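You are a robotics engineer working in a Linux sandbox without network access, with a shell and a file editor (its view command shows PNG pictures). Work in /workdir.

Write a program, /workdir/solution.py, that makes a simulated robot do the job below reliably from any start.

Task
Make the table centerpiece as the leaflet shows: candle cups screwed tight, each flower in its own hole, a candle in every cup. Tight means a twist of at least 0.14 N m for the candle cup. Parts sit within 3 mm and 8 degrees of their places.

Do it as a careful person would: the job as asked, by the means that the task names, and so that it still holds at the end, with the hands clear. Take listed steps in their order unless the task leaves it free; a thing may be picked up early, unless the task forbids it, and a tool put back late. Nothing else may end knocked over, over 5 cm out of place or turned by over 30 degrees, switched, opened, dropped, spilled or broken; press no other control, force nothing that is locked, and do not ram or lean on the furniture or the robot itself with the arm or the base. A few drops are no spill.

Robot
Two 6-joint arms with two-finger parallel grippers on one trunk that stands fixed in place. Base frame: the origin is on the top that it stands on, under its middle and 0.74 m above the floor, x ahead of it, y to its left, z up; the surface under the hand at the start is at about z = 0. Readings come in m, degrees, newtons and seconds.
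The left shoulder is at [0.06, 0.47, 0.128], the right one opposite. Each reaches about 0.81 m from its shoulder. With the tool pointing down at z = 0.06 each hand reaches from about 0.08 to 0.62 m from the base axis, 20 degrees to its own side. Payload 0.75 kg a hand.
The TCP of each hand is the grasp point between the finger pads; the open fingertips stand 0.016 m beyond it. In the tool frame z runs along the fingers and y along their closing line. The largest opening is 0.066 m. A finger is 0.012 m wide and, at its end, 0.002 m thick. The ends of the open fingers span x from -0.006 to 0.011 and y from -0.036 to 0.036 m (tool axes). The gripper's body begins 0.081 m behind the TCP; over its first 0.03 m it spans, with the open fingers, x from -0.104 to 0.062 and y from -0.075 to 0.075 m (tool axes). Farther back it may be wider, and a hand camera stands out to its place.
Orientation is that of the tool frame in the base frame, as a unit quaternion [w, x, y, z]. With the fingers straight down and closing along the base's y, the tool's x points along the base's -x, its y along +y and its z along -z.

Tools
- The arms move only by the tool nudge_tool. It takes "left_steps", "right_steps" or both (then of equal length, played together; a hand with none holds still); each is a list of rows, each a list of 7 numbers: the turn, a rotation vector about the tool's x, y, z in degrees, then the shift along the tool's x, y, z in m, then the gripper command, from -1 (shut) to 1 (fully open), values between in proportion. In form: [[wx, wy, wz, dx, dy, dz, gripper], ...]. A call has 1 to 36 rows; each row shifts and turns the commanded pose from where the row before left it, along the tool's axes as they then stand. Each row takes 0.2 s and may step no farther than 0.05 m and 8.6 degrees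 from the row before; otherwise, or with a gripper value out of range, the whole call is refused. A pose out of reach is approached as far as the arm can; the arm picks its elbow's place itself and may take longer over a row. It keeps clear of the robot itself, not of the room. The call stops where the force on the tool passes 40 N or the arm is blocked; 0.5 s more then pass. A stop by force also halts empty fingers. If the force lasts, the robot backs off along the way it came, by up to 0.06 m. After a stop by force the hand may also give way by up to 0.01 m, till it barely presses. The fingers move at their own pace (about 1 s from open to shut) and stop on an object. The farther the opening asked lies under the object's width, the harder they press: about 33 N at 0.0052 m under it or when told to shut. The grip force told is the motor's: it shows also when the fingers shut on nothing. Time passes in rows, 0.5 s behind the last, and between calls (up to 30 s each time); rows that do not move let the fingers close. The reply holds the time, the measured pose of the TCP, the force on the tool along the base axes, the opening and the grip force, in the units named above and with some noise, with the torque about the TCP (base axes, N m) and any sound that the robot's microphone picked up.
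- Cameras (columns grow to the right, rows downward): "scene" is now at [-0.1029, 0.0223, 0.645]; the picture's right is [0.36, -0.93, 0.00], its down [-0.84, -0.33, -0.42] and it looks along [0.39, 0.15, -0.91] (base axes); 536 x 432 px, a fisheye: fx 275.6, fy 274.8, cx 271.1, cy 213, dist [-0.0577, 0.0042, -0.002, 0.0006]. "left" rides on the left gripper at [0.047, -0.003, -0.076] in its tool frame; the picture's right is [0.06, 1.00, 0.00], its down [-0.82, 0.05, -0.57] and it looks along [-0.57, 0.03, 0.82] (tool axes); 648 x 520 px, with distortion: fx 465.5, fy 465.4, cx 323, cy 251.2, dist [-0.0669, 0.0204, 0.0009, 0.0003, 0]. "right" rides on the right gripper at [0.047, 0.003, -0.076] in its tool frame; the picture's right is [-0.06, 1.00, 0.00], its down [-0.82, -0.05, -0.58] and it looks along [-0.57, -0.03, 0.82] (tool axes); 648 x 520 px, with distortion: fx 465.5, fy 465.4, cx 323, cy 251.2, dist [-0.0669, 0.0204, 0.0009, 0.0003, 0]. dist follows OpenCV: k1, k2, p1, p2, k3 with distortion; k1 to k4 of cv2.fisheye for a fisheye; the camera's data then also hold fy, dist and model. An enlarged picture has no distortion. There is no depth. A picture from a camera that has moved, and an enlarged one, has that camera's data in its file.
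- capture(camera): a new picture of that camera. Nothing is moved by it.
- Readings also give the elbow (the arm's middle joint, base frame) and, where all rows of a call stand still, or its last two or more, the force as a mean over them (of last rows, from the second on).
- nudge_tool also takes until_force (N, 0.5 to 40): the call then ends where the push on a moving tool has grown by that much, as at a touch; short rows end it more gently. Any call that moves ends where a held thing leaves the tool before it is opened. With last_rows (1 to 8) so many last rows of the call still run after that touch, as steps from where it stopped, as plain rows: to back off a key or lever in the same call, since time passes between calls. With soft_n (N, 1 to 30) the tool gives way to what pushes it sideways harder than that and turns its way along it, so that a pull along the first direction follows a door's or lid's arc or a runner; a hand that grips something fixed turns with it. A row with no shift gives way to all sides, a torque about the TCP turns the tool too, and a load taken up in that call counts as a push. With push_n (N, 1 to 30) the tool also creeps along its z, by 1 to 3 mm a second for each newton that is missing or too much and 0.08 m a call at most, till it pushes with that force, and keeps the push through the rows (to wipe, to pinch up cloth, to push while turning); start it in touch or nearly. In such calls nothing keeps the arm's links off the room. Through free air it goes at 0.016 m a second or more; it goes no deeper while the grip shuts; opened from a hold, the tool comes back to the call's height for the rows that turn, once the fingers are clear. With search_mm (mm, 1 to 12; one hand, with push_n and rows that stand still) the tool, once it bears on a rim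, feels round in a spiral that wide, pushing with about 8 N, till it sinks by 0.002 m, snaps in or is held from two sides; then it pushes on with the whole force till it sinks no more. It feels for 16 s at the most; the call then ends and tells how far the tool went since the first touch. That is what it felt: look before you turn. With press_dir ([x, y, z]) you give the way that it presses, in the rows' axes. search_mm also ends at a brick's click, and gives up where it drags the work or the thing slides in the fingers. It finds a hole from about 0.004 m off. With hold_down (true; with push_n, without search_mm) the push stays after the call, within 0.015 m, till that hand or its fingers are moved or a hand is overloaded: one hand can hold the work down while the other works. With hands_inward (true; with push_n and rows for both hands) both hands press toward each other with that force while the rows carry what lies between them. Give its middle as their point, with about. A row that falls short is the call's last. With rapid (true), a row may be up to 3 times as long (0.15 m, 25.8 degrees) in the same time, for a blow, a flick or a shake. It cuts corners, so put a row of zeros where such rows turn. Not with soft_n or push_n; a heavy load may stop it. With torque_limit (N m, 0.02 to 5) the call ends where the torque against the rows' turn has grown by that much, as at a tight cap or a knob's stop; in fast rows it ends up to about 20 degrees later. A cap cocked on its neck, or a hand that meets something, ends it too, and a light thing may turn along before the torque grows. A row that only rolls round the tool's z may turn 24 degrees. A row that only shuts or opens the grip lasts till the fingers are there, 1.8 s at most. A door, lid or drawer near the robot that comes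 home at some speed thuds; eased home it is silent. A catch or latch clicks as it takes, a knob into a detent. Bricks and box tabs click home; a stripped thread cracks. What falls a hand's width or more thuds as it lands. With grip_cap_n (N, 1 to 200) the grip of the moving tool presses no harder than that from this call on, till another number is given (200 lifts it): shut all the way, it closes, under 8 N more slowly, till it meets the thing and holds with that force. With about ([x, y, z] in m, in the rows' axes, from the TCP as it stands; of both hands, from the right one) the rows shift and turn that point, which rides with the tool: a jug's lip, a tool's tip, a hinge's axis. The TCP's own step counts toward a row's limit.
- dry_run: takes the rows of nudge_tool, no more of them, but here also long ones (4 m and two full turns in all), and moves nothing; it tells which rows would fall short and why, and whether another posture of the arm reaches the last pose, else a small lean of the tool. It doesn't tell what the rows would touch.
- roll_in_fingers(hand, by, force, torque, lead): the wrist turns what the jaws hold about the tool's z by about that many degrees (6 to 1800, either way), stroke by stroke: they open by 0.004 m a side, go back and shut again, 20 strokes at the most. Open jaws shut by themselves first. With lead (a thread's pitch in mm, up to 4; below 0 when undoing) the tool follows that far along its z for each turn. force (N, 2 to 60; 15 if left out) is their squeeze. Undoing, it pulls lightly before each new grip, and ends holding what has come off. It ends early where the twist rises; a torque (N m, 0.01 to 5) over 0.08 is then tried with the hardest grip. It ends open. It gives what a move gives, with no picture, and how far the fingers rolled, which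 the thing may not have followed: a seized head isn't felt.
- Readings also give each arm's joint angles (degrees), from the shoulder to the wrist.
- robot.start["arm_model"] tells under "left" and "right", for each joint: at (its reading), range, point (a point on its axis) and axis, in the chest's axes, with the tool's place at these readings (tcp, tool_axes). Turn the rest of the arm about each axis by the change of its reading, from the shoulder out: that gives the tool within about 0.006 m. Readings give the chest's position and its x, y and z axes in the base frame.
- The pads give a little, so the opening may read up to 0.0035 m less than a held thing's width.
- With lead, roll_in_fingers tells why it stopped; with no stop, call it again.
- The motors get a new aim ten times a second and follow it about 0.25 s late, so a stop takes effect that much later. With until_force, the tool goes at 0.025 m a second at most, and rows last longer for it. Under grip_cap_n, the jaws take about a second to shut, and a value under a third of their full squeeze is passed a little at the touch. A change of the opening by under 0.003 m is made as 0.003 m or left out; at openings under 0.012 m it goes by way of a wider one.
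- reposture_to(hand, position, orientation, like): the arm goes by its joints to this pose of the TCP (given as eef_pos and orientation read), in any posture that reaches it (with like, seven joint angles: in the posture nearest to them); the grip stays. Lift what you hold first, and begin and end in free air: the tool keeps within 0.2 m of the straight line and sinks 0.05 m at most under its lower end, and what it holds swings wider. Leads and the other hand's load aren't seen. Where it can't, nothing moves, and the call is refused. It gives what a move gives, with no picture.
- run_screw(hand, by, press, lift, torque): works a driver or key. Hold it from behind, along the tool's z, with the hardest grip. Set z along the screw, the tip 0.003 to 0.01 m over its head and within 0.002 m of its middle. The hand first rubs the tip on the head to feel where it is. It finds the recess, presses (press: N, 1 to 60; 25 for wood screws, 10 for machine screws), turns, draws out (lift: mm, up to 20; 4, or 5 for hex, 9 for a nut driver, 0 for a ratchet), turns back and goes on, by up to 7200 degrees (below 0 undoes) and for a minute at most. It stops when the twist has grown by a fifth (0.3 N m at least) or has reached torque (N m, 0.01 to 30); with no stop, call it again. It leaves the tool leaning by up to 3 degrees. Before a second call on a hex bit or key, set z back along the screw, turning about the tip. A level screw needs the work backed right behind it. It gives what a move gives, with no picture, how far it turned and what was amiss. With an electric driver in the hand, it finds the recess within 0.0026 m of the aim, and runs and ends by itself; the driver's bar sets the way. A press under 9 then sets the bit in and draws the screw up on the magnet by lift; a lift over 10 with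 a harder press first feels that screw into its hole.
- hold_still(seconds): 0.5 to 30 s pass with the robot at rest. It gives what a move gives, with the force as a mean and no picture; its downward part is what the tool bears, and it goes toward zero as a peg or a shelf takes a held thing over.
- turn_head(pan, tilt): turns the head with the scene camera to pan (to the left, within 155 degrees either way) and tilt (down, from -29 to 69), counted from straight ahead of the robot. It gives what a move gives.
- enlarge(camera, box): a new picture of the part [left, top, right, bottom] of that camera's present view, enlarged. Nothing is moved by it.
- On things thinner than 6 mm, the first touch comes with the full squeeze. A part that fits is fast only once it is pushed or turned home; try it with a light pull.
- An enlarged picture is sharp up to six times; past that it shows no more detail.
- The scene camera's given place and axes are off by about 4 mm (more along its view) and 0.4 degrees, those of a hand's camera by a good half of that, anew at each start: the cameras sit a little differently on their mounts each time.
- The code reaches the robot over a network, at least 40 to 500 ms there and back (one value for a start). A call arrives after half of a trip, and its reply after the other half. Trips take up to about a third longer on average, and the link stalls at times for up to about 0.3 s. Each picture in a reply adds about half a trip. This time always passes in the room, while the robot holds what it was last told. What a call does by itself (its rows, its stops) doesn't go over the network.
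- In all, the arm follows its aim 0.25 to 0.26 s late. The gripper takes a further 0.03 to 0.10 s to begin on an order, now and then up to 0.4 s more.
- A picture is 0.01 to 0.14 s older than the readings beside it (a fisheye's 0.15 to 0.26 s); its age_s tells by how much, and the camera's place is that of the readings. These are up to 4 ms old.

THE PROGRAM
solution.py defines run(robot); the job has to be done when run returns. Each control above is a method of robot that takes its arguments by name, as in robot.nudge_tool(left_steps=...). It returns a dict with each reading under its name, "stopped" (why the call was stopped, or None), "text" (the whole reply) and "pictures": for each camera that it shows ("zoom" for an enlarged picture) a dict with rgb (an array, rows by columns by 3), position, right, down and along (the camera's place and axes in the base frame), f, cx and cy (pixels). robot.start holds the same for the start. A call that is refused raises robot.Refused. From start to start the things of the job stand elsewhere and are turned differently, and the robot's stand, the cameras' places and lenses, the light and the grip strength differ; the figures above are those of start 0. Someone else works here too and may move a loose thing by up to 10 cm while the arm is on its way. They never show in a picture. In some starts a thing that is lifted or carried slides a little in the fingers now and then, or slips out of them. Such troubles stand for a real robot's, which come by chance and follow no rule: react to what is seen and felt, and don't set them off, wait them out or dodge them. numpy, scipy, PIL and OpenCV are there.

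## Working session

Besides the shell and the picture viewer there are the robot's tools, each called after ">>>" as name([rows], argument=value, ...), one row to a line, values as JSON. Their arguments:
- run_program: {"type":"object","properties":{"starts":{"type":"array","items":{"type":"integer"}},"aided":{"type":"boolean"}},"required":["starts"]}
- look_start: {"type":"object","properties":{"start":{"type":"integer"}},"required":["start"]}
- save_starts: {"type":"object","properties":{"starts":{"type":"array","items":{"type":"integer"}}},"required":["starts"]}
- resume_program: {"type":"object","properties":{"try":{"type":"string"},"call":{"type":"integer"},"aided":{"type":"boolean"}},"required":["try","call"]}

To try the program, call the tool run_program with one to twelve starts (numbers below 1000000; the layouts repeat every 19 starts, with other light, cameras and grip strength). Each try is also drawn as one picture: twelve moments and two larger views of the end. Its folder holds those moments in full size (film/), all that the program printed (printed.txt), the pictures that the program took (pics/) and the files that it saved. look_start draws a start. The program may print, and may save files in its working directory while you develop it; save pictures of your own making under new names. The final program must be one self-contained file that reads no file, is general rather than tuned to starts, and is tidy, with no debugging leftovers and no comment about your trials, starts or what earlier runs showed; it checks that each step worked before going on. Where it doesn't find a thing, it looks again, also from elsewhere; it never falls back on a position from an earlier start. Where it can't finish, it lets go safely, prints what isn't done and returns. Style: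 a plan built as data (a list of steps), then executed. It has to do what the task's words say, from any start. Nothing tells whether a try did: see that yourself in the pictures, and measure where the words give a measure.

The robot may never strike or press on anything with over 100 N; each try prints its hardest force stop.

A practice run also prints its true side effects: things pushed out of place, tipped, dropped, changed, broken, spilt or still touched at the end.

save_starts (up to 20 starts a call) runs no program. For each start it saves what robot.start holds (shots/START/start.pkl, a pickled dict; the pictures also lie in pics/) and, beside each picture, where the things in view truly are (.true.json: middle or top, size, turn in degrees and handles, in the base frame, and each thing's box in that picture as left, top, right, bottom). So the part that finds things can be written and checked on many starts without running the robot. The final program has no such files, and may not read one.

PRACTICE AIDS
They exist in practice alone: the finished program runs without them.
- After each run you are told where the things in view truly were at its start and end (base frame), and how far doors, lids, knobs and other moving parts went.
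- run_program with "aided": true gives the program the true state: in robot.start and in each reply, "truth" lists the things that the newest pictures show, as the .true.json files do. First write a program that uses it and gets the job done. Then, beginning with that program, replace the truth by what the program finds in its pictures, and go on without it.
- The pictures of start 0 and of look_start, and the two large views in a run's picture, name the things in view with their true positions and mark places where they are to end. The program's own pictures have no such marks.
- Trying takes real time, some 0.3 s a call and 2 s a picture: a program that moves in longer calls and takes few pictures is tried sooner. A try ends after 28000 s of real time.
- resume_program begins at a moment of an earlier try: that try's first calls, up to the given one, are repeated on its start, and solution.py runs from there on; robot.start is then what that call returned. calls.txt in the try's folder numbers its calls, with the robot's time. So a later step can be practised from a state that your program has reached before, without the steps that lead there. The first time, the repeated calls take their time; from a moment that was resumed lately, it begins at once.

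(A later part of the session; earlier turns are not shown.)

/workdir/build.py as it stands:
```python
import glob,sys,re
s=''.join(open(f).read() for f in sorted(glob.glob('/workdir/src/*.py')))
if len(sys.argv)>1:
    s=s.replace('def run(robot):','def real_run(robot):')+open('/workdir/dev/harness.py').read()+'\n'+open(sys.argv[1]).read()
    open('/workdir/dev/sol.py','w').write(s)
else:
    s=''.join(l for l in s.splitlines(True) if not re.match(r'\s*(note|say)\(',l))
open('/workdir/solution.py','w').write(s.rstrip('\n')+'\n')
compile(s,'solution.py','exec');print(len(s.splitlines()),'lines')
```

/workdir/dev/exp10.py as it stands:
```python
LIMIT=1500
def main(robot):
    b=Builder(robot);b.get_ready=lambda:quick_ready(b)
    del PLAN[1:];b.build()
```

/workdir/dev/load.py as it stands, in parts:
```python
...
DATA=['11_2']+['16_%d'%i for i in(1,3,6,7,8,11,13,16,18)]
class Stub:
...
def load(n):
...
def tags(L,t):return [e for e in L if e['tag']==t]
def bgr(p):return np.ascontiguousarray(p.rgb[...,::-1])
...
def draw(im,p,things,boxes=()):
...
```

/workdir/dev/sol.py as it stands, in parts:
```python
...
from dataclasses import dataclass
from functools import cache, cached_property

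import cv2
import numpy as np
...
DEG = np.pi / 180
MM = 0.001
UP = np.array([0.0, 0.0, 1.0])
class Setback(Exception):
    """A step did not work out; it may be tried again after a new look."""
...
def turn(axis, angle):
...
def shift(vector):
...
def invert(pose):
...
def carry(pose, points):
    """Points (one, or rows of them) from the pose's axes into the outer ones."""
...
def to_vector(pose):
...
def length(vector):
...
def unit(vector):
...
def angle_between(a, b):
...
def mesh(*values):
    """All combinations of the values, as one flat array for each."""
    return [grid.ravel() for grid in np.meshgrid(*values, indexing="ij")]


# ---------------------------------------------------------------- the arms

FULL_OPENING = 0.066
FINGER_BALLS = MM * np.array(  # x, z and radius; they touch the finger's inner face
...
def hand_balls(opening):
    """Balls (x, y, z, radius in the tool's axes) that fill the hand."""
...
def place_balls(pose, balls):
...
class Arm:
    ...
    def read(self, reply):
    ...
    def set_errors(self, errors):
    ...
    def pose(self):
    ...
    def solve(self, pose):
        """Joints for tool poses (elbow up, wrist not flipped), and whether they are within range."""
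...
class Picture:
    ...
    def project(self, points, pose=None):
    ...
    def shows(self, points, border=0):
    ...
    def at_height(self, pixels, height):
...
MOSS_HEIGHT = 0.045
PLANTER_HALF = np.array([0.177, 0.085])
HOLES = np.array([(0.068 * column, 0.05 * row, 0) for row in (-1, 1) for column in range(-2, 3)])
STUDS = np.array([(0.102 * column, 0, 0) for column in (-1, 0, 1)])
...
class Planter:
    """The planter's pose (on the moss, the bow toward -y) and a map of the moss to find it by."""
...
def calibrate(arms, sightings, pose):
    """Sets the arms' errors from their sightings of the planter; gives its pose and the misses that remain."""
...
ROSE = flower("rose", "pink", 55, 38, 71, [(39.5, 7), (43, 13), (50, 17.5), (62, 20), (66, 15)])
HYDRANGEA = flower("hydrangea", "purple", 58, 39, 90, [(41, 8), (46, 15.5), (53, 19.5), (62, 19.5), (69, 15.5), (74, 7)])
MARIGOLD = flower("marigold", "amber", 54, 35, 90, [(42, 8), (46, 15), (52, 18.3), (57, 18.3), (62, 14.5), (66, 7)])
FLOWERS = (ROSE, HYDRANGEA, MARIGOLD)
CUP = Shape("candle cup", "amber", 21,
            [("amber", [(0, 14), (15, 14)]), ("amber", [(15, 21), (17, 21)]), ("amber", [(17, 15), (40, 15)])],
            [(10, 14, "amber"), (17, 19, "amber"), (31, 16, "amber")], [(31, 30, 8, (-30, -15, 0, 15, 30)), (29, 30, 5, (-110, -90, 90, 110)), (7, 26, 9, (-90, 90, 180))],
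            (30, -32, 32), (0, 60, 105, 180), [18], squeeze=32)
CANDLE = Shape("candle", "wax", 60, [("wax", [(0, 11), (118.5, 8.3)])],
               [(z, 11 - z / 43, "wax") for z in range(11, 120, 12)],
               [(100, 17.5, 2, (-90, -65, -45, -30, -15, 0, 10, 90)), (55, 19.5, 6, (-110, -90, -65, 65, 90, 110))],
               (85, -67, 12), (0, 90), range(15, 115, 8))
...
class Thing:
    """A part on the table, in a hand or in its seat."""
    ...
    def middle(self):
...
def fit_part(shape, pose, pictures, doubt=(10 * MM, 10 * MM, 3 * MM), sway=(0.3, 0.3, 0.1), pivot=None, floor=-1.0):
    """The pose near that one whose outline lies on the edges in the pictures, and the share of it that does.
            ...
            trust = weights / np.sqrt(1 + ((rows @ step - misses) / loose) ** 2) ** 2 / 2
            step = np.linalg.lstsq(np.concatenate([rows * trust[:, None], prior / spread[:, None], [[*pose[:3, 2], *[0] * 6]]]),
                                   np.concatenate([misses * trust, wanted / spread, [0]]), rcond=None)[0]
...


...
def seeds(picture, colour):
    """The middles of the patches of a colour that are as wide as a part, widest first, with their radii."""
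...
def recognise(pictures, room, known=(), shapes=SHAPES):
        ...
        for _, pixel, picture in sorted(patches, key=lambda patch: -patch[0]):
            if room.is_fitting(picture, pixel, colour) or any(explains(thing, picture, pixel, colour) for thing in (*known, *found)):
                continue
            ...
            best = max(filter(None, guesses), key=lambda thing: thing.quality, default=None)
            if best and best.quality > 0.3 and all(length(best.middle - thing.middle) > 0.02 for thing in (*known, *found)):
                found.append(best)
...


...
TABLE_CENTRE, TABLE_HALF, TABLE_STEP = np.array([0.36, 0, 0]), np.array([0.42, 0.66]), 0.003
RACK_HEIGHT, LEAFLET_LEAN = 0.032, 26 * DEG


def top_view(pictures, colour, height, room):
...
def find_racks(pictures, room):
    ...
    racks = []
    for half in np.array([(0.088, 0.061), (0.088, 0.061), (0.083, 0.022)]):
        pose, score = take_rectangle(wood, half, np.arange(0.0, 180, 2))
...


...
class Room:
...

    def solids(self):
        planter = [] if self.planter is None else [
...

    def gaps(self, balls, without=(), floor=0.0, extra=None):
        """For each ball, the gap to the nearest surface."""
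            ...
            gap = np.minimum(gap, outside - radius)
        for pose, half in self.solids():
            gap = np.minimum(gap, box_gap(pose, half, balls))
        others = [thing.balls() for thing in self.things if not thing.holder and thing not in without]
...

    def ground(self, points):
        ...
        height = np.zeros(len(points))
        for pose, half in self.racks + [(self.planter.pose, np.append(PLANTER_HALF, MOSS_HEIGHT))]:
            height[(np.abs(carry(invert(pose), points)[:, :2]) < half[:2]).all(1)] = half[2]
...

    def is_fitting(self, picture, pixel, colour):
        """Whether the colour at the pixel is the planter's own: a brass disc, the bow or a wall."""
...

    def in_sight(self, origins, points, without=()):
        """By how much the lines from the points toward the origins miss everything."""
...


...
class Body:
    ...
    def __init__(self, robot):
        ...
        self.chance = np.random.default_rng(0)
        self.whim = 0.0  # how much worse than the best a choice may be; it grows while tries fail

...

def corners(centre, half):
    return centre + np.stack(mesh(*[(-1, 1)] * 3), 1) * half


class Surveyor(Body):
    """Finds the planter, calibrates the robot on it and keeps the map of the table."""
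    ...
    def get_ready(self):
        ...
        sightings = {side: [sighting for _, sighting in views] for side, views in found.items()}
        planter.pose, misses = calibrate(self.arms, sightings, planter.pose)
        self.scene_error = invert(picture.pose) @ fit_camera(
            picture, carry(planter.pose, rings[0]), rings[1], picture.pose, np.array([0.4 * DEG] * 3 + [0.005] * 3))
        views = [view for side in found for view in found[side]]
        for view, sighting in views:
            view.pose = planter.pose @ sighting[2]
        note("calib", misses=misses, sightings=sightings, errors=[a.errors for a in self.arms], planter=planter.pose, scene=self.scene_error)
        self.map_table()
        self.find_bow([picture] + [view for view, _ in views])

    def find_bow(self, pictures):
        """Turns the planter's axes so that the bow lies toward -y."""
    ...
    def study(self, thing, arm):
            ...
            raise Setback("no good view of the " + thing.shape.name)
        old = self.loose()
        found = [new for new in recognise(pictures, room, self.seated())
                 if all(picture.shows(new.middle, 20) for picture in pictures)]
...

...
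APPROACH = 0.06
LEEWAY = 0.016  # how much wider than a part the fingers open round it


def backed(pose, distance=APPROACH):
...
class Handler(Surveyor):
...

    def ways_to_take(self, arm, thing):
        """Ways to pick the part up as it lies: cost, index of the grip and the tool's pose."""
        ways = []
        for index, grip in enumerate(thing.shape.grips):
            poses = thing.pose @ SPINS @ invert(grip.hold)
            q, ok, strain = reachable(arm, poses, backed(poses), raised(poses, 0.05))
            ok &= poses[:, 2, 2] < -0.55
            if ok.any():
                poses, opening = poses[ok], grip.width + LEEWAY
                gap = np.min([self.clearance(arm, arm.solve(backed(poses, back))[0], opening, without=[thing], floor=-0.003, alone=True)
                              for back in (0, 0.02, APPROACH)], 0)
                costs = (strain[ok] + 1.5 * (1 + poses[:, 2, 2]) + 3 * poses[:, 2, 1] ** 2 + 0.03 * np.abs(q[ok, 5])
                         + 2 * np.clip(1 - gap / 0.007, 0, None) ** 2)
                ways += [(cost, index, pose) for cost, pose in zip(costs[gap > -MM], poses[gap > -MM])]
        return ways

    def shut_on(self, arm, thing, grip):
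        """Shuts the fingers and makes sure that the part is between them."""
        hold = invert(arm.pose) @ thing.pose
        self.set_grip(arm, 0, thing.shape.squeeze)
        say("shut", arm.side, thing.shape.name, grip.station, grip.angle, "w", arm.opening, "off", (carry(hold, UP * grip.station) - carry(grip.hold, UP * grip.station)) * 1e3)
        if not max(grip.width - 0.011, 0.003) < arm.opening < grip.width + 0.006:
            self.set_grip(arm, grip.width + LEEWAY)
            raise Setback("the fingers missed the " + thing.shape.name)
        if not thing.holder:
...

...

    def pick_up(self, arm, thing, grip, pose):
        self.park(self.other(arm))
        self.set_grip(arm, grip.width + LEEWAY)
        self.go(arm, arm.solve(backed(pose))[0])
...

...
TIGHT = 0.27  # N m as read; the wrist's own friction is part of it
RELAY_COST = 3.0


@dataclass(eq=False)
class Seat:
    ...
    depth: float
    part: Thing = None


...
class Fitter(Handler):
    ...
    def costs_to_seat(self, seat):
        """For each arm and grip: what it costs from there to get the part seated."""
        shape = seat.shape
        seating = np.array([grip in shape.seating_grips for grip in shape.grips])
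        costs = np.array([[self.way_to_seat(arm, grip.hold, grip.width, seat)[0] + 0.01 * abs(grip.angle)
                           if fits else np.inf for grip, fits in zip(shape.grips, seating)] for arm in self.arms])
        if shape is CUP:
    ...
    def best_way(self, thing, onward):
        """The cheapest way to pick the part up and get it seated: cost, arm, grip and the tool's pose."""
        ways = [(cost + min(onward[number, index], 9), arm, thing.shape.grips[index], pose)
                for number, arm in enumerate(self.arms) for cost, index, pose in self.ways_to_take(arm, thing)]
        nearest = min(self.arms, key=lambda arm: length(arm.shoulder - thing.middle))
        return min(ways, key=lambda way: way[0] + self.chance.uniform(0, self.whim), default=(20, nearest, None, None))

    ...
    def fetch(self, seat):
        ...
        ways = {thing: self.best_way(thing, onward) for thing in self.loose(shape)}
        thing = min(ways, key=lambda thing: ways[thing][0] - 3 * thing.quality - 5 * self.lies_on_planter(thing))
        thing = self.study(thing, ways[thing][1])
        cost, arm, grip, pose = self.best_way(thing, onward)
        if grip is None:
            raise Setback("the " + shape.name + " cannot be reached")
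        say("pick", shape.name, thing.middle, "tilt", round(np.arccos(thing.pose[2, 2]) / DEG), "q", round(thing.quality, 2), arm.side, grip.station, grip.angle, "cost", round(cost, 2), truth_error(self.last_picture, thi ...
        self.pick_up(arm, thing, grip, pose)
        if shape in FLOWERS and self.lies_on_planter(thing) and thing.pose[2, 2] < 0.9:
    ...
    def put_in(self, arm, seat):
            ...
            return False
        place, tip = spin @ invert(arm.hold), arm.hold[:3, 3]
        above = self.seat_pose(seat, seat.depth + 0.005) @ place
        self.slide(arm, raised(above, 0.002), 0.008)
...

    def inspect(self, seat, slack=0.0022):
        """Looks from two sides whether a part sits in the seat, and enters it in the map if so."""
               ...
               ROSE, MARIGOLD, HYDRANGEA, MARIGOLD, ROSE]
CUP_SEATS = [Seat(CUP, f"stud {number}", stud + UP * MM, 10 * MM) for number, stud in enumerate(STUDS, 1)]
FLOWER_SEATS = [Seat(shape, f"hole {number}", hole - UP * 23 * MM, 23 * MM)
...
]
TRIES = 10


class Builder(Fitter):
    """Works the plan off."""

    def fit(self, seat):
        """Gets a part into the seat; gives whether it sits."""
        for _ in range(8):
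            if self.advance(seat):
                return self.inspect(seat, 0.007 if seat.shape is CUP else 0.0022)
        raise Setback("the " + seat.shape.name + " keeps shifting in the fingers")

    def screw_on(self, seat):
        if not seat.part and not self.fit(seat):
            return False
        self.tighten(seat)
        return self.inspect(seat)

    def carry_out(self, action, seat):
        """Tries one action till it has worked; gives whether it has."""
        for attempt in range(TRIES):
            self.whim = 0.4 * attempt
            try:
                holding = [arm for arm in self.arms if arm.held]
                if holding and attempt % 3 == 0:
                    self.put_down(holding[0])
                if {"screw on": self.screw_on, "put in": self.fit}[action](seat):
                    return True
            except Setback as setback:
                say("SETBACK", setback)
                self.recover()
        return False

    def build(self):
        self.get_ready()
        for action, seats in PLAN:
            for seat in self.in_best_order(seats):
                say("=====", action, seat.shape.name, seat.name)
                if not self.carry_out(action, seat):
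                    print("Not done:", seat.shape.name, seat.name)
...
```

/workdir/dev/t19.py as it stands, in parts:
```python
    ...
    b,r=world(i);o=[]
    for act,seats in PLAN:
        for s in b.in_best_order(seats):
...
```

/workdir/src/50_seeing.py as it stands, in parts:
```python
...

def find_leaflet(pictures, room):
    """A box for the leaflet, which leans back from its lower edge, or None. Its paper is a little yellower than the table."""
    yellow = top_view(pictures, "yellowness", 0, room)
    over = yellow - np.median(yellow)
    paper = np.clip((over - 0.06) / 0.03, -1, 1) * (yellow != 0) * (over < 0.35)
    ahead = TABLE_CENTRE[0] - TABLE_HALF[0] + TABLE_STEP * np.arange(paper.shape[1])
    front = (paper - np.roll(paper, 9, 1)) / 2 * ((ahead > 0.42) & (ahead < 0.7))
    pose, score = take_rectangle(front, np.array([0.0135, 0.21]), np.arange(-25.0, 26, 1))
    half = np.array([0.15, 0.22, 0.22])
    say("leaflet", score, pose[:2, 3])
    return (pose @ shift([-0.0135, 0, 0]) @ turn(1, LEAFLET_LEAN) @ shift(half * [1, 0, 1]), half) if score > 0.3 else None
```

```bash
cd /workdir; python3 - <<'E'
s=open('src/50_seeing.py').read()
a=s.index('def find_leaflet(')
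s=s[:a]+'''def find_leaflet(pictures, room):
    """A box for the leaflet, which leans back from its lower edge, or None. Its paper is a little yellower than the table."""
    yellow = top_view(pictures, "yellowness", 0, room)
    over = yellow - np.median(yellow)
    paper = np.clip((over - 0.06) / 0.03, -1, 1) * (yellow != 0) * (over < 0.35)
    x, y, angle = mesh(np.arange(0.44, 0.68, 0.005), np.arange(-0.3, 0.3, 0.008), np.arange(-20, 21, 2) * DEG)
    poses, eye, scores = shift(np.stack([x, y, 0 * x], 1)) @ turn(2, angle) @ turn(1, LEAFLET_LEAN), pictures[0].origin, 0
    for sign in (1, -1):
        side, bottom = 0.21 - 0.007 * sign, 0.005 * sign
        points = carry(poses, [(0, y, bottom) for y in np.linspace(-0.2, 0.2, 20)]
                       + [(0, y, z) for y in (side, -side) for z in np.linspace(0.01, 0.08, 8)])
        cells = (eye + (points - eye) * eye[2] / (eye[2] - points[..., 2:]) - TABLE_CENTRE)[..., :2] + TABLE_HALF
        columns, rows = np.moveaxis(np.clip(np.round(cells / TABLE_STEP), 0, np.array(paper.shape[::-1]) - 1).astype(int), -1, 0)
        scores = scores + sign * paper[rows, columns].mean(1) / 2
    half = np.array([0.15, 0.22, 0.22])
    say("leaflet", scores.max())
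    return (poses[np.argmax(scores)] @ shift(half * [1, 0, 1]), half) if scores.max() > 0.3 else None
'''
open('src/50_seeing.py','w').write(s)
E
python3 build.py dev/exp10.py; cd dev; time python3 t23.py | awk '{printf "%s | ", $0}'; cat > t24.py <<'E'
from t19 import *
ims=[]
for i,xy in [(4,(.4,-.35)),(5,(.21,-.25)),(5,(.35,.26)),(6,(.2,.37)),(13,(.16,.35)),(13,(.26,-.46)),(18,(.17,.23)),(15,(.49,0))]:
    b,r=world(i);w=ROOMS[i];L,P=load(w['run']);t=min(r.things,key=lambda t:length(t.middle[:2]-xy))
    S=[P[k] for k in w['tiles']];p=min([p for p in S if p.shows(t.middle)],key=lambda p:length(p.project(t.middle)-p.size/2))
    im=draw(bgr(p).copy(),p,[t],r.racks);u=p.project(t.middle).astype(int)
    im=cv2.copyMakeBorder(im,90,90,90,90,cv2.BORDER_CONSTANT)[u[1]:u[1]+180,u[0]:u[0]+180];ims.append(cv2.resize(im,None,fx=2.2,fy=2.2))
    T=min(w['truth'],key=lambda x:length(np.array(x['centre'][:2])-xy));print(i,T['name'],T['centre'],T['yaw'],T['tilt'],T['size'])
mont(ims,'/workdir/v/a.png',4)
E
python3 t24.py
```

```text
1948 lines
0.86 0 [0.57  0.116] 0 lean 28 3 | 0.95 1 [0.57  0.004] 2 lean 24 3 | 0.84 2 [0.55  0.036] 6 lean 26 3 | 0.97 3 [0.525 0.124] 0 lean 28 3 | 0.74 4 [ 0.545 -0.044] 2 lean 30 3 | 0.93 5 [0.565 0.06 ] 0 lean 26 3 | 0.87 6 [0.555 0.148] 0 lean 30 3 | 0.76 7 [ 0.57  -0.028] -2 lean 24 3 | 0.86 8 [ 0.555 -0.028] -6 lean 26 3 | 0.91 9 [0.515 0.06 ] 0 lean 28 3 | 0.97 10 [ 0.555 -0.02 ] -4 lean 30 3 | 0.84 11 [0.565 0.068] 0 lean 30 3 | 0.89 12 [ 0.565 -0.004] 0 lean 24 3 | 0.67 13 [ 0.56  -0.044] 0 lean 26 3 | 0.97 14 [0.58  0.004] 2 lean 30 3 | 0.97 15 [ 0.565 -0.044] 2 lean 26 3 | 0.84 16 [ 0.545 -0.124] -4 lean 32 3 | 0.89 17 [ 0.575 -0.036] 0 lean 24 3 | 0.86 18 [0.515 0.06 ] 0 lean 28 3 | 4 marigold pick [0.395, -0.372, 0.019] 166.0 90 [0.037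, 0.037, 0.066]
5 rose pick [0.223, -0.223, 0.013] -13.0 71 [0.04, 0.04, 0.068]
5 marigold pick [0.352, 0.281, 0.018] 15.0 90 [0.037, 0.037, 0.066]
6 rose pick [0.194, 0.381, 0.013] 8.0 71 [0.04, 0.04, 0.068]
13 rose pick [0.168, 0.333, 0.013] -167.0 71 [0.04, 0.04, 0.068]
13 rose pick [0.275, -0.448, 0.012] -65.0 72 [0.04, 0.04, 0.068]
18 marigold pick [0.175, 0.253, 0.018] -5.0 90 [0.037, 0.037, 0.066]
15 rose pick [0.493, 0.022, 0.013] -9.0 71 [0.04, 0.04, 0.068]
real	0m45.098s
user	0m40.639s
sys	0m7.209s
```

View /workdir/v/a.png

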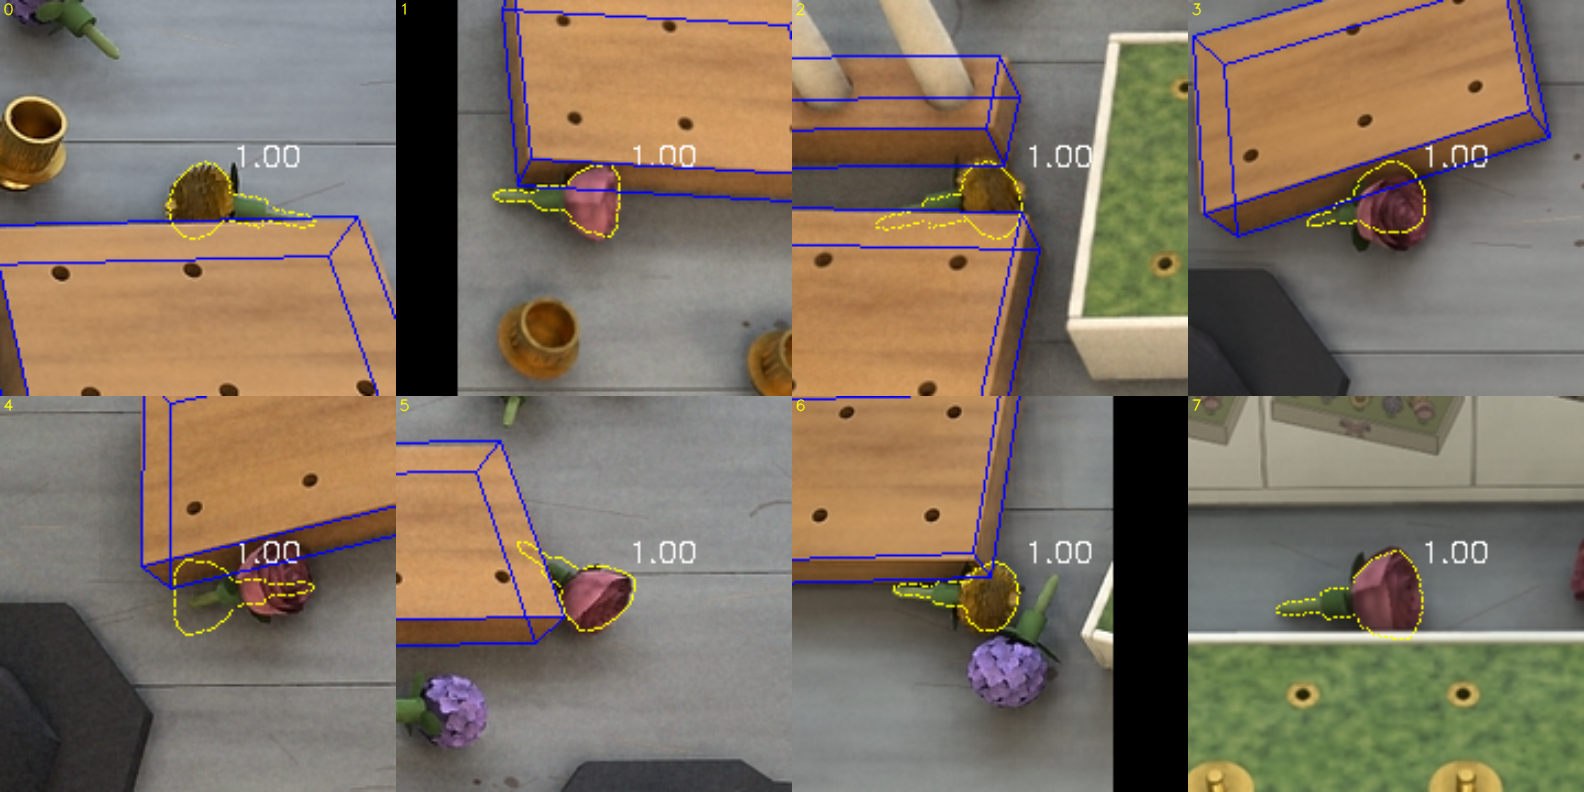

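```bash
cd /workdir; python3 - <<'E'
def sub(f,a,b):
    s=open(f).read();assert s.count(a)==1,(f,a,s.count(a));open(f,'w').write(s.replace(a,b))
f='src/80_handling.py';s=open(f).read()
a=s.index('    def ways_to_take');b=s.index('    def shut_on')
s=s[:a]+'''    def ways_to_take(self, arm, thing):
        """Ways to pick the part up as it lies: cost, index of the grip, the tool's pose and its opening."""
        ways = []
        for index, grip in enumerate(thing.shape.grips):
            poses = thing.pose @ SPINS @ invert(grip.hold)
            q, ok, strain = reachable(arm, poses, backed(poses), raised(poses, 0.05))
            ok &= poses[:, 2, 2] < -0.55
            poses = poses[ok]
            effort = strain[ok] + 1.5 * (1 + poses[:, 2, 2]) + 3 * poses[:, 2, 1] ** 2 + 0.03 * np.abs(q[ok, 5])
            for opening, risk in ((grip.width + LEEWAY, 0), (grip.width + 0.007, 1)) if ok.any() else ():
                gap = np.min([self.clearance(arm, arm.solve(backed(poses, back))[0], opening, without=[thing], floor=-0.003, alone=True)
                              for back in (0, 0.02, APPROACH)], 0)
                balls = place_balls(poses, hand_balls(opening))
                fits = (gap > -0.004) & ((balls[..., 2] - balls[..., 3]).min(1) > -0.003)
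                costs = effort + risk + 2 * np.clip(1 - gap / 0.007, 0, None) ** 2
                ways += [(cost, index, pose, opening) for cost, pose in zip(costs[fits], poses[fits])]
        return ways

'''+s[b:]
s=s.replace('''    def pick_up(self, arm, thing, grip, pose):
        self.park(self.other(arm))
        self.set_grip(arm, grip.width + LEEWAY)''','''    def pick_up(self, arm, thing, grip, pose, opening):
        self.park(self.other(arm))
        self.set_grip(arm, opening)''')
s=s.replace('''        self.set_grip(arm, 0, thing.shape.squeeze)
''','''        opening = arm.opening
        self.set_grip(arm, 0, thing.shape.squeeze)
''').replace('''            self.set_grip(arm, grip.width + LEEWAY)
            raise Setback("the fingers missed''','''            self.set_grip(arm, opening)
            raise Setback("the fingers missed''').replace('''        hold = invert(arm.pose) @ thing.pose
        opening = arm.opening
''','''        hold, opening = invert(arm.pose) @ thing.pose, arm.opening
''')
open(f,'w').write(s)
f='src/85_fitting.py'
sub(f,'''cost, arm, grip and the tool's pose."""
        ways = [(cost + min(onward[number, index], 9), arm, thing.shape.grips[index], pose)
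                for number, arm in enumerate(self.arms) for cost, index, pose in self.ways_to_take(arm, thing)]''','''cost, arm, grip, the tool's pose and its opening."""
        ways = [(cost + min(onward[number, index], 9), arm, thing.shape.grips[index], pose, opening)
                for number, arm in enumerate(self.arms) for cost, index, pose, opening in self.ways_to_take(arm, thing)]''')
sub(f,'default=(20, nearest, None, None))','default=(20, nearest, None, None, None))')
sub(f,'cost, arm, grip, pose = self.best_way(thing, onward)','cost, arm, grip, pose, opening = self.best_way(thing, onward)')
sub(f,'self.pick_up(arm, thing, grip, pose)','self.pick_up(arm, thing, grip, pose, opening)')
sub(f,'"cost", round(cost, 2),','"cost", round(cost, 2), "open", opening,')
E
python3 build.py dev/exp10.py; cd dev; time python3 t19.py 4 5 6 13 18 15; cat > t25.py <<'E'
from load import *
import sol
ROOMS=pickle.load(open('rooms.pkl','rb'))
Q=[]
for i in (1,3,7,8,13,16):
    w=ROOMS[i];L,P=load(w['run']);b=Builder(Stub(i));r=b.room;r.unknown=[];r.planter=Planter.__new__(Planter);r.planter.pose=w['planter'];r.racks=w['racks']
    sets=[[P[k] for k in w['tiles']]];H=[k for k in P if P[k].cam!='scene']
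    sets+=[[P[k]] for k in H[-3:]]+[[P[H[-1]],P[H[-2]]]]
    o=[]
    for S in sets:
        q=[0]
        for p in S:
            for rad,px in seeds(p,'amber'):
                if r.is_fitting(p,px,'amber'):
                    g=guess(CUP,p,px,S,r);q.append(g.quality if g else 0)
        o.append('%d:%.2f'%(len(q)-1,max(q)))
    c=tags(L,'calib')[0]['misses'];print(i,o,'calib p90 %.1f max %.1f'%(np.percentile(abs(c),90),abs(c).max()))
E
python3 t25.py
```

```text
1950 lines
4 mari[ 0.4  -0.35] 0.2/6.6
5 rose[ 0.21 -0.25] 0.2/20.0; mari[0.35 0.26] 0.2/20.0
6 rose[0.2  0.37] 0.2/20.0
13 rose[0.16 0.35] 0.2/3.9; rose[ 0.26 -0.46] 0.2/4.5
18 mari[0.17 0.23] 0.2/5.5
15 rose[0.49 0.  ] 0.2/3.9
1 ['5:0.34', '0:0.00', '0:0.00', '0:0.00', '0:0.00'] calib p90 0.9 max 1.4
3 ['8:0.38', '0:0.00', '0:0.00', '0:0.00', '0:0.00'] calib p90 0.9 max 2.6
7 ['5:0.37', '0:0.00', '0:0.00', '0:0.00', '0:0.00'] calib p90 1.8 max 5.0
8 ['5:0.47', '0:0.00', '0:0.00', '0:0.00', '0:0.00'] calib p90 1.2 max 2.2
13 ['5:0.38', '0:0.00', '0:0.00', '0:0.00', '0:0.00'] calib p90 2.1 max 4.4
16 ['7:0.35', '0:0.00', '0:0.00', '0:0.00', '0:0.00'] calib p90 2.0 max 3.6
real	0m21.767s
user	0m21.795s
sys	0m0.072s
```

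```bash
cd /workdir/dev; cat > t26.py <<'E'
from t19 import *
import sol
for i,xy in [(4,(.4,-.35)),(5,(.21,-.25)),(5,(.35,.26)),(6,(.2,.37)),(13,(.16,.35)),(13,(.26,-.46)),(18,(.17,.23))]:
    b,r=world(i);w=ROOMS[i];L,P=load(w['run']);t=min(r.things,key=lambda t:length(t.middle[:2]-xy))
    S=[P[k] for k in w['tiles']];keep=r.things;r.things=[];T=recognise(S,r,(),[t.shape]);m=min(T,key=lambda x:length(x.middle-t.middle));r.things=[x for x in keep if x is not t]
    print(i,t.shape.name,'seen off',((m.middle-t.middle)*1e3).round(0),'q%.2f'%m.quality,'ang %.0f'%(angle_between(m.pose[:3,2],t.pose[:3,2])/DEG))
    for th in (t,m):
        print('   ball gaps',(r.gaps(th.balls(),floor=-1)*1e3).round(0),end=' ');best=[]
        for arm in b.arms:
            for g in th.shape.grips:
                poses=th.pose@SPINS@invert(g.hold);q,ok,st=reachable(arm,poses,backed(poses),raised(poses,.05));ok&=poses[:,2,2]<-.55
                for p,qq in zip(poses[ok],q[ok]):
                    gp=r.gaps(arm.balls(qq,g.width+.007),floor=-.003);best.append((round(gp.min()*1e3,1),int(np.argmin(gp)),round(g.station*1e3),g.angle,round(np.arcsin(p[2,1])/DEG)))
        print(sorted(best)[::-1][:3])
E
python3 t26.py | sed 's/np.float64//g'
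```

```text
4 marigold seen off [-35.  18.  41.] q0.31 ang 74
   ball gaps [ 5.  7.  8.  8. 10.  4.] [((-0.6), 19, 25, -115, -44), ((-1.2), 19, 25, -90, -44), ((-1.7), 19, 25, -90, -29)]
   ball gaps [-15. -15.  -9.  -3.   3.  11.] [((18.5), 19, 54, -70, -1), ((16.7), 19, 54, -70, 3), ((16.6), 0, 54, -20, 1)]
5 rose seen off [-1.  2. -0.] q0.86 ang 10
   ball gaps [11.  7.  7.  5.  6. -4.] [((-4.2), 19, 25, -90, -26), ((-4.5), 0, 58, -70, -53), ((-5.2), 21, 58, 70, 53)]
   ball gaps [ 7.  4.  5.  3.  5. -3.] [((-4.3), 0, 58, -45, -52), ((-4.6), 21, 58, 45, 52), ((-5.1), 0, 58, 45, 41)]
5 marigold seen off [-4. -2. 11.] q0.40 ang 47
   ball gaps [-1.  1.  3.  3.  5. -1.] [((-10.5), 3, 54, -70, 15), ((-10.7), 38, 25, -90, 0), ((-11.1), 39, 25, -90, 15)]
   ball gaps [18. 20. 20. 14. 12. -4.] [((-5.2), 19, 54, 45, -25), ((-5.7), 2, 54, -45, 25), ((-7.0), 43, 25, 90, 12)]
6 rose seen off [-8. -5.  0.] q0.85 ang 13
   ball gaps [ 4.  6.  7.  6.  8. -0.] [((-3.3), 19, 58, 28, 48), ((-3.9), 19, 58, 45, 48), ((-4.5), 21, 58, 70, 48)]
   ball gaps [ 3.  6.  9. 10. 13.  9.] [((1.3), 0, 58, 20, 33), ((0.7), 19, 58, 28, 33), ((0.4), 2, 58, 28, 19)]
13 rose seen off [  9. -37.   0.] q0.83 ang 138
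   ball gaps [17. 16. 16. 13. 13. -0.] [((1.1), 10, 25, -90, 12), ((0.3), 19, 25, -90, 26), ((-1.2), 19, 25, -90, 40)]
   ball gaps [ 8.  9. 10.  9. 10.  0.] [((-3.9), 19, 58, 28, 53), ((-4.0), 0, 58, -70, -53), ((-4.1), 19, 58, 45, 53)]
13 rose seen off [-4. -2.  1.] q0.40 ang 88
   ball gaps [ 8. 11. 14. 15. 17. 13.] [((3.2), 6, 58, -45, 10), ((1.4), 9, 58, -70, 10), ((0.9), 29, 58, 70, -10)]
   ball gaps [76. 70. 64. 51. 45. 15.] [((9.4), 19, 58, -110, 6), ((8.3), 0, 58, -110, -8), ((8.0), 19, 58, -90, 6)]
18 marigold seen off [-2.  1.  1.] q0.79 ang 5
   ball gaps [ 9. 10. 11.  9. 10.  2.] [((0.6), 19, 25, -90, -50), ((-0.0), 19, 25, -115, -35), ((0.0), 2, 25, 90, 50)]
   ball gaps [10. 11. 12. 10. 11.  4.] [((1.2), 2, 25, 90, 55), ((0.9), 19, 25, -90, -40), ((0.1), 2, 25, 90, 40)]
```

```bash
cd /workdir/dev; python3 - <<'E'
from t19 import *
for i in (5,):
    b,r=world(i);w=ROOMS[i];print('shift',w['shift'])
    for t in w['truth']:
        if 'rack' in t['name'] or 'candle' in t['name'] and 'cup' not in t['name'] or 'planter' in t['name'] or length(np.array(t['centre'][:2])-(.35,.28))<.03:print({k:v for k,v in t.items() if k not in('box',)})
    for p,h in r.racks:print(p[:2,3],np.arctan2(p[1,0],p[0,0])/DEG,h)
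E
ls /workdir/shots/5/pics
```

```text
shift [-0.008  -0.0036  0.    ]
{'name': 'moss planter', 'centre': [0.353, 0.031, 0.028], 'size': [0.352, 0.168, 0.056], 'yaw': -89.0, 'tilt': 0, 'foot_top_z': [0.0, 0.056]}
{'name': 'marigold pick', 'centre': [0.352, 0.281, 0.018], 'size': [0.037, 0.037, 0.066], 'yaw': 15.0, 'tilt': 90, 'foot_top_z': [-0.005, 0.041]}
{'name': 'taper candle', 'centre': [0.41, 0.408, 0.071], 'size': [0.022, 0.022, 0.125], 'yaw': -90.0, 'tilt': 0, 'foot_top_z': [0.008, 0.133]}
{'name': 'taper candle', 'centre': [0.41, 0.348, 0.071], 'size': [0.022, 0.022, 0.125], 'yaw': -90.0, 'tilt': 0, 'foot_top_z': [0.008, 0.133]}
{'name': 'taper candle', 'centre': [0.411, 0.288, 0.071], 'size': [0.022, 0.022, 0.125], 'yaw': -90.0, 'tilt': 0, 'foot_top_z': [0.008, 0.133]}
[0.2738 0.3258] 88.0 [0.088 0.061 0.032]
[ 0.2831 -0.3028] 86.0 [0.088 0.061 0.032]
[0.4035 0.3435] 90.0 [0.083 0.022 0.032]
000_left.json
000_left.png
000_left.true.json
000_right.json
000_right.png
000_right.true.json
000_scene.json
000_scene.png
000_scene.true.json
```

```bash
cd /workdir; cat > sub.py <<'E'
def sub(f,a,b):
    f='/workdir/src/'+[x for x in __import__('os').listdir('/workdir/src') if x.startswith(str(f))][0]
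    s=open(f).read();assert s.count(a)==1,(f,a,s.count(a));open(f,'w').write(s.replace(a,b))
def cut(f,a,b,new):
    f='/workdir/src/'+[x for x in __import__('os').listdir('/workdir/src') if x.startswith(str(f))][0]
    s=open(f).read();assert s.count(a)==1,(f,a);i=s.index(a);j=s.index(b,i) if b else len(s);open(f,'w').write(s[:i]+new+s[j:])
E
python3 - <<'E'
from sub import *
sub(10,'from functools import cache, cached_property\n','from functools import cache, cached_property\nfrom types import SimpleNamespace\n')
sub(70,'''def corners(centre, half):
    return centre + np.stack(mesh(*[(-1, 1)] * 3), 1) * half


''','')
sub(10,'''    return [grid.ravel() for grid in np.meshgrid(*values, indexing="ij")]
''','''    return [grid.ravel() for grid in np.meshgrid(*values, indexing="ij")]


def corners(centre, half):
    return centre + np.stack(mesh(*[(-1, 1)] * 3), 1) * half
''')
sub(50,'[[*pose[:3, 2], *[0] * 6]]]),','[[*pose[:3, 2] / DEG, *[0] * 6]]]),')
sub(50,'''def find_leaflet(''','''def fit_rack(rack, pictures):
    """The rack's box as close-up pictures show it."""
    pose, half = rack
    block = SimpleNamespace(middle=UP * half / 2, pieces=[("wood", corners(UP * half / 2, half * [1, 1, 0.5]))])
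    better, quality = fit_part(block, pose, pictures, (4 * MM, 4 * MM, 0.1 * MM), (0.001, 0.001, 0.1))
    return (better if quality > 0.4 else pose), half


def find_leaflet(''')
sub(50,'''            if best and best.quality > 0.3 and all(''','''            enough = 0.58 if colour == "amber" and room.is_stud(picture, pixel) else 0.3
            if best and best.quality > enough and all(''')
sub(50,'room.is_fitting(picture, pixel, colour)','room.is_wall(picture, pixel, colour)')
cut(60,'    def solids(self):','    def gaps(','''    def blocks(self):
        """The boxes of the racks and the planter; each has its middle on the table."""
        planter = [] if self.planter is None else [(self.planter.pose @ shift(-UP * MOSS_HEIGHT), np.append(PLANTER_HALF, MOSS_HEIGHT))]
        return self.racks + planter

''')
sub(60,'''        for pose, half in self.solids():
            gap = np.minimum(gap, box_gap(pose, half, balls))''','''        for pose, half in self.own_boxes + self.unknown + self.leaflet + self.blocks():
            gap = np.minimum(gap, box_gap(pose, half, balls))''')
sub(60,'for pose, half in self.racks + [(self.planter.pose, np.append(PLANTER_HALF, MOSS_HEIGHT))]:','for pose, half in self.blocks():')
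cut(60,'    def is_fitting(','    def in_sight','''    def is_stud(self, picture, pixel):
        return length(carry(self.planter.pose, STUDS) - picture.at_height(pixel, MOSS_HEIGHT)).min() < 0.012

    def is_wall(self, picture, pixel, colour):
        """Whether the colour at the pixel is that of the planter's wall or its bow."""
        spots = carry(invert(self.planter.pose), picture.at_height(pixel, np.arange(0, MOSS_HEIGHT + 0.001, 0.003)[:, None]))
        wall = np.abs((np.abs(spots[:, :2]) - PLANTER_HALF).max(1)) < 0.004
        return (wall & ((colour == "wax") | (colour == "pink") & (np.abs(spots[:, 0]) < 0.03) & (spots[:, 1] < 0))).any()

''')
sub(70,'''        old = self.loose()
''','''        room.racks = [fit_rack(rack, pictures) if box_gap(*rack, thing.balls()).min() < 0.04 else rack for rack in room.racks]
        old = self.loose()
''')
sub(70,'''        planter.pose, misses = calibrate(self.arms, sightings, planter.pose)
''','''        planter.pose, misses = calibrate(self.arms, sightings, planter.pose)
        if np.percentile(np.abs(misses), 90) > 6:
            for arm in self.arms:
                arm.set_errors(0 * arm.errors)
            raise Setback("the sightings of the planter do not agree")
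''')
sub(60,'''        self.whim = 0.0''','''        self.pushed = []  # where racks or the planter stood when they were pushed
        self.whim = 0.0''')
sub(80,'''    def shut_on(self''','''    def ways_to_push(self, block, thing):
        """Ways to push the block away from the part with shut fingers: cost, arm, the tool's first pose and the push."""
        pose, half = block
        beside = carry(invert(pose), thing.middle)[:2]
        axis = np.argmax(np.abs(beside) - half[:2])
        wall = pose @ turn(2, (axis + 2 * (beside[axis] < 0)) * np.pi / 2)
        y, lean, sway, spin = mesh(np.linspace(-1, 1, 13) * (half[1 - axis] - 0.012), DEG * np.array([0, 12]),
                                   DEG * np.array([-25, 0, 25]), np.arange(4) * np.pi / 2)
        tips = np.stack([0 * y + half[axis] + 0.016, y, 0 * y + half[2] - 0.014], 1)
        poses = backed(wall @ shift(tips) @ turn(1, lean) @ turn(0, np.pi + sway) @ turn(2, spin), 0.016)
        push = shift(-wall[:3, 0] * (0.01 + PUSH))
        behind = carry(wall, [(-half[axis] - PUSH / 2, y, 0.016) for y in np.linspace(-1, 1, 9) * (half[1 - axis] - 0.004)])
        crowding = 100 * max(PUSH / 2 - self.room.gaps(np.pad(behind, ((0, 0), (0, 1)))).min(), 0) + 2 * (half[1] != FLOWER_RACK[1])
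        ways = []
        for arm in self.arms:
            q, ok, strain = reachable(arm, poses, raised(poses, APPROACH), push @ poses)
            gap = np.min([self.clearance(arm, arm.solve(stage)[0], 0, alone=True)
                          for stage in (poses, raised(poses, APPROACH), raised(push @ poses, 0.02))], 0)
            costs = crowding + strain + 20 * np.abs(y - carry(invert(wall), thing.middle)[1] / 2) + np.abs(sway) - 100 * np.minimum(gap, 0.008)
            ways += [(costs[index], arm, poses[index], push) for index in np.flatnonzero(ok & (gap > 0.003))]
        return ways

    def make_room(self, thing):
        """Eases what the part lies against a little away from it, twice at the most; gives whether it did."""
        ways = [(*way, block[0][:3, 3]) for block in self.room.blocks()
                if box_gap(*block, thing.balls()).min() < 0.015 and sum(length(block[0][:3, 3] - place) < 0.05 for place in self.pushed) < 2
                for way in self.ways_to_push(block, thing)]
        if not ways:
            return False
        cost, arm, pose, push, place = min(ways, key=lambda way: way[0])
        say("push", place, push[:3, 3], arm.side, pose[:3, 3], "cost", cost)
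        self.park(self.other(arm))
        self.set_grip(arm, 0.003)
        self.go(arm, arm.solve(raised(pose, APPROACH))[0])
        self.close_in(arm, pose, UP * 0.016)
        self.pushed.append(place)
        self.slide(arm, push @ pose, 0.003)
        self.slide(arm, raised(shift(0.7 * push[:3, 3]) @ pose, 0.02), 0.005)
        self.lift(arm, 0.04)
        return True

    def shut_on(self''')
sub(80,"LEEWAY = 0.016  # how much wider than a part the fingers open round it\n","LEEWAY = 0.016  # how much wider than a part the fingers open round it\nPUSH = 0.017  # how far a rack is moved to make room for the fingers\n")
sub(50,"RACK_HEIGHT, LEAFLET_LEAN = 0.032, 26 * DEG\n","RACK_HEIGHT, LEAFLET_LEAN = 0.032, 26 * DEG\nFLOWER_RACK, CANDLE_RACK = (0.088, 0.061), (0.083, 0.022)  # half of their length and width\n")
sub(50,"np.array([(0.088, 0.061), (0.088, 0.061), (0.083, 0.022)])","np.array([FLOWER_RACK, FLOWER_RACK, CANDLE_RACK])")
sub(85,'''        if grip is None:
''','''        if cost > onward.min() + TIGHT_SPOT and self.make_room(thing):
            return
        if grip is None:
''')
sub(85,"RELAY_COST = 3.0\n","RELAY_COST = 3.0\nTIGHT_SPOT = 5.0  # a pick that adds more cost than this is better not tried as the part lies\n")
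sub(85,'''    part: Thing = None
''','''    base: "Seat" = None  # the seat that has to be filled first
    part: Thing = None
    tried: bool = False  # whether a part has been brought here since the last look
    done: bool = False
''')
sub(85,'''        shape = seat.shape
        passes = np.array(''','''        shape = seat.shape
        if arm.held.shape is not shape:
            return self.put_down(arm)
        passes = np.array(''')
sub(85,'''        place, tip = spin @ invert(arm.hold), arm.hold[:3, 3]
''','''        place, tip, seat.tried = spin @ invert(arm.hold), arm.hold[:3, 3], True
''')
sub(85,'''        thing = min(ways, key=lambda thing: ways[thing][0] - 3 * thing.quality - 5 * self.lies_on_planter(thing))
''','''        thing = min(ways, key=lambda thing: ways[thing][0] - 3 * thing.quality - 5 * self.lies_on_planter(thing)
                    + 2 * sum(length(thing.middle - place) < 0.03 for place in self.sought))
        self.sought.append(thing.middle)
''')
sub(60,'''        self.pushed = []''','''        self.sought = []  # where parts have been gone for; a place that failed is tried again last
        self.pushed = []''')
cut(85,'    def inspect(self',None,'''    def sits(self, seat, pictures, slack):
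        """The part in the seat as the pictures show it, and whether it sits at most that much too high."""
        shape, home = seat.shape, self.seat_pose(seat)
        floor = home[2, 3] + (0.04 if shape in FLOWERS else 0.002 if shape is CUP else seat.depth)
        part = Thing(shape, *fit_part(shape, home, pictures, (2 * MM, 2 * MM, 6 * MM), (0.03, 0.03, 0.1), floor=floor))
        off = part.middle - carry(home, shape.middle)
        note("fit", pose=part.pose, shape=shape.name, pics=[p.n for p in pictures])
        say("sits", seat.name, len(pictures), "q %.2f" % part.quality, (off * 1e3).round(1), truth_error(pictures[-1], shape, part.pose) if pictures else "")
        return part, part.quality > (0.5 if shape is CUP else 0.35) and length(off[:2]) < 0.005 and off[2] < slack

    def inspect(self, seat, slack=0.0022):
        """Looks from two sides whether a part sits in the seat, and enters it in the map if so."""
        room, middle = self.room, carry(self.seat_pose(seat), seat.shape.middle)
        for arm in self.arms:
            if arm.held:
                self.park(arm)
        room.things = [thing for thing in room.things if thing is not seat.part
                       and (thing.seat or thing.holder or length(thing.middle - middle) > 0.025)]
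        expected, seat.part = Thing(seat.shape, self.seat_pose(seat)), None
        room.things.append(expected)
        for _ in range(2):
            pictures = self.look_at(middle, 2, leans=(30, 45), half=0.1)
            for picture in pictures:
                self.follow_planter(picture)
            part, sits = self.sits(seat, pictures, slack)
            if sits:
                expected.pose, expected.seat, seat.part = part.pose, seat, expected
                break
        seat.tried = False
        return seat.part is not None
''')
cut(90,'CUP_SEATS = ',None,'''TRIES = 10
MISHAPS = (Setback, ValueError, IndexError, cv2.error)


def make_plan():
    """The leaflet's steps: each is an action and the seats that it is done on."""
    cups = [Seat(CUP, f"stud {number}", stud + UP * MM, 10 * MM) for number, stud in enumerate(STUDS, 1)]
    flowers = [Seat(shape, f"hole {number}", hole - UP * 23 * MM, 23 * MM)
               for number, (shape, hole) in enumerate(zip(FLOWER_ROWS, HOLES), 1)]
    candles = [Seat(CANDLE, f"cup {number}", cup.place + UP * 17.5 * MM, 22.5 * MM, cup) for number, cup in enumerate(cups, 1)]
    return [
        ("screw on", cups),
        ("put in", [seat for seat in flowers if seat.shape is ROSE]),
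        ("put in", [seat for seat in flowers if seat.shape is HYDRANGEA]),
        ("put in", [seat for seat in flowers if seat.shape is MARIGOLD]),
        ("check", flowers),
        ("put in", candles),
        ("check", flowers + candles),
    ]


class Builder(Fitter):
    """Works the plan off."""

    def fit(self, seat, slack=0.0022):
        """Gets a part into the seat; gives whether it sits."""
        if seat.tried and self.inspect(seat, slack):
            return True
        for _ in range(10):
            if self.advance(seat):
                return self.inspect(seat, slack)
        raise Setback("the " + seat.shape.name + " keeps shifting in the fingers")

    def screw_on(self, seat):
        if not self.fit(seat, 0.007):
            return False
        seat.tried = True
        self.tighten(seat)
        sits, seat.tried = self.inspect(seat), True
        return sits

    def check(self, seat):
        """Makes sure that the part still sits, by the head's camera if that shows it; else fits it anew."""
        if seat.done:
            for arm in self.arms:
                self.park(arm)
            self.track_planter()
            if self.sits(seat, [self.picture(points=corners(seat.part.middle, [0.04, 0.04, 0.07]))], 0.003)[1]:
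                return True
        seat.done, seat.tried = False, True
        return self.fit(seat)

    def insist(self, action, *arguments):
        """Tries an action till it has worked; gives whether it has."""
        for attempt in range(TRIES):
            self.whim = 0.4 * attempt
            try:
                for arm in self.arms:
                    if arm.held and attempt % 3 == 2:
                        self.put_down(arm)
                if action(*arguments):
                    return True
            except MISHAPS as setback:
                say("SETBACK", setback if isinstance(setback, Setback) else traceback.format_exc())
                with suppress(*MISHAPS):
                    self.recover()
        return False

    def in_best_order(self, seats):
        """The seats far from the parts come first, so that no hand has to reach over what is done."""
        supply = np.mean([thing.middle for thing in self.loose(seats[0].shape)] or [np.zeros(3)], 0)
        return sorted(seats, key=lambda seat: -length(self.seat_pose(seat)[:3, 3] - supply))

    def clear_hands(self):
        for arm in self.arms:
            if arm.held:
                self.put_down(arm)
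            self.park(arm)
        return True

    def build(self, plan):
        actions = {"screw on": self.screw_on, "put in": self.fit, "check": self.check}
        if self.insist(self.get_ready):
            for action, seats in plan:
                for seat in self.in_best_order(seats):
                    say("=====", action, seat.shape.name, seat.name)
                    if seat.base is None or seat.base.done:
                        seat.done = self.insist(actions[action], seat)
        self.insist(self.clear_hands)


def run(robot):
    plan = make_plan()
    Builder(robot).build(plan)
    for seat in dict.fromkeys(seat for _, seats in plan for seat in seats if not seat.done):
        print(f"Not done: {seat.shape.name} in {seat.name}")
''')
sub(70,'''        self.find_bow([picture] + [view for view, _ in views])
''','''        self.find_bow([picture] + [view for view, _ in views])
        return True
''')
E
cat > dev/exp10.py <<'E'
LIMIT=5400
def main(robot):
    b=Builder(robot);b.get_ready=lambda:quick_ready(b) or True;plan=make_plan();b.build(plan)
    print([s.name for _,S in plan for s in S if not s.done])
E
sed -i 's/for act,seats in PLAN:/for act,seats in [p for p in make_plan() if p[0]!="check"]:/' dev/t19.py
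python3 build.py dev/exp10.py; cd dev; cat > t27.py <<'E'
from t19 import *
for i,xy in [(4,(.4,-.35)),(5,(.21,-.25)),(5,(.35,.26)),(6,(.2,.37)),(13,(.16,.35)),(13,(.26,-.46)),(18,(.17,.23)),(15,(.49,0))]:
    b,r=world(i);t=min(r.things,key=lambda t:length(t.middle[:2]-xy));o=[]
    for k,bl in enumerate(r.blocks()):
        if box_gap(*bl,t.balls()).min()<.015:
            W=b.ways_to_push(bl,t);w=min(W,key=lambda w:w[0],default=None)
            if w:
                keep=list(r.racks),r.planter.pose;mv=shift(unit(w[3][:3,3])*PUSH)
                if k<len(r.racks):r.racks=[(mv@p,h) if j==k else (p,h) for j,(p,h) in enumerate(r.racks)]
                else:r.planter.pose=mv@r.planter.pose
                c=min([x[0] for a in b.arms for x in b.ways_to_take(a,t)],default=20);r.racks,r.planter.pose=keep
                o.append('%d: n%d c%.1f %s at %s -> take %.1f'%(k,len(W),w[0],w[1].side,w[2][:3,3].round(2),c))
            else:o.append('%d none'%k)
    print(i,'before %.1f'%min([x[0] for a in b.arms for x in b.ways_to_take(a,t)],default=20),o)
ims=[]
for d in DATA:
    i=int(d.split('_')[1]);w=ROOMS[i];L,P=load(d);H=[k for k in P if P[k].cam!='scene' and k>w['tiles'][-1]]
    for k1,k2 in zip(H[::2],H[1::2]):
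        ps=[P[k1],P[k2]];c=ps[0].at_height(ps[0].size/2,.02)
        for rk in w['racks']:
            if box_gap(*rk,np.append(c,.02)[None])[0]<.02 and len(ims)<8:
                n=fit_rack(rk,ps);print(d,k1,((n[0]-rk[0])[:3,3]*1e3).round(1),'%.1f'%(to_vector(invert(rk[0])@n[0])[2]/DEG),end='; ')
                ims.append(cv2.resize(draw(bgr(ps[0]).copy(),ps[0],[],[n]),(440,350)))
mont(ims,'/workdir/v/a.png',4)
E
python3 t27.py
```

```text
2063 lines
4 before 5.0 ['0: n90 c-0.1 right at [ 0.4  -0.32  0.03] -> take 0.3']
5 before 20.0 ['1: n126 c-0.3 right at [ 0.21 -0.28  0.03] -> take 1.5']
5 before 20.0 ['0: n2 c2.1 left at [0.35 0.41 0.03] -> take 3.2', '2 none']
6 before 20.0 ['0: n91 c0.1 left at [0.21 0.33 0.03] -> take 1.4']
13 before 2.7 ['1: n129 c-0.5 left at [0.17 0.31 0.03] -> take 0.6']
13 before 2.3 ['0: n105 c-0.2 right at [ 0.3  -0.44  0.03] -> take 0.1']
18 before 4.2 ['1: n113 c-0.1 left at [0.17 0.3  0.03] -> take 0.0']
15 before 1.1 []
11_2 57 [2.6 2.9 0. ] -1.9; 16_1 60 [ 3.6 -1.9  0. ] -0.1; 16_3 55 [ 1.  5. -0.] -1.4; 16_3 67 [1.8 0.8 0. ] 0.2; 16_6 61 [ 3.9  0.5 -0. ] -1.1; 16_6 66 [ 1.6 -3.3 -0. ] -1.1; 16_7 60 [2.5 0.7 0. ] -0.6; 16_11 56 [ 0.3  4.4 -0. ] 0.9; 
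```

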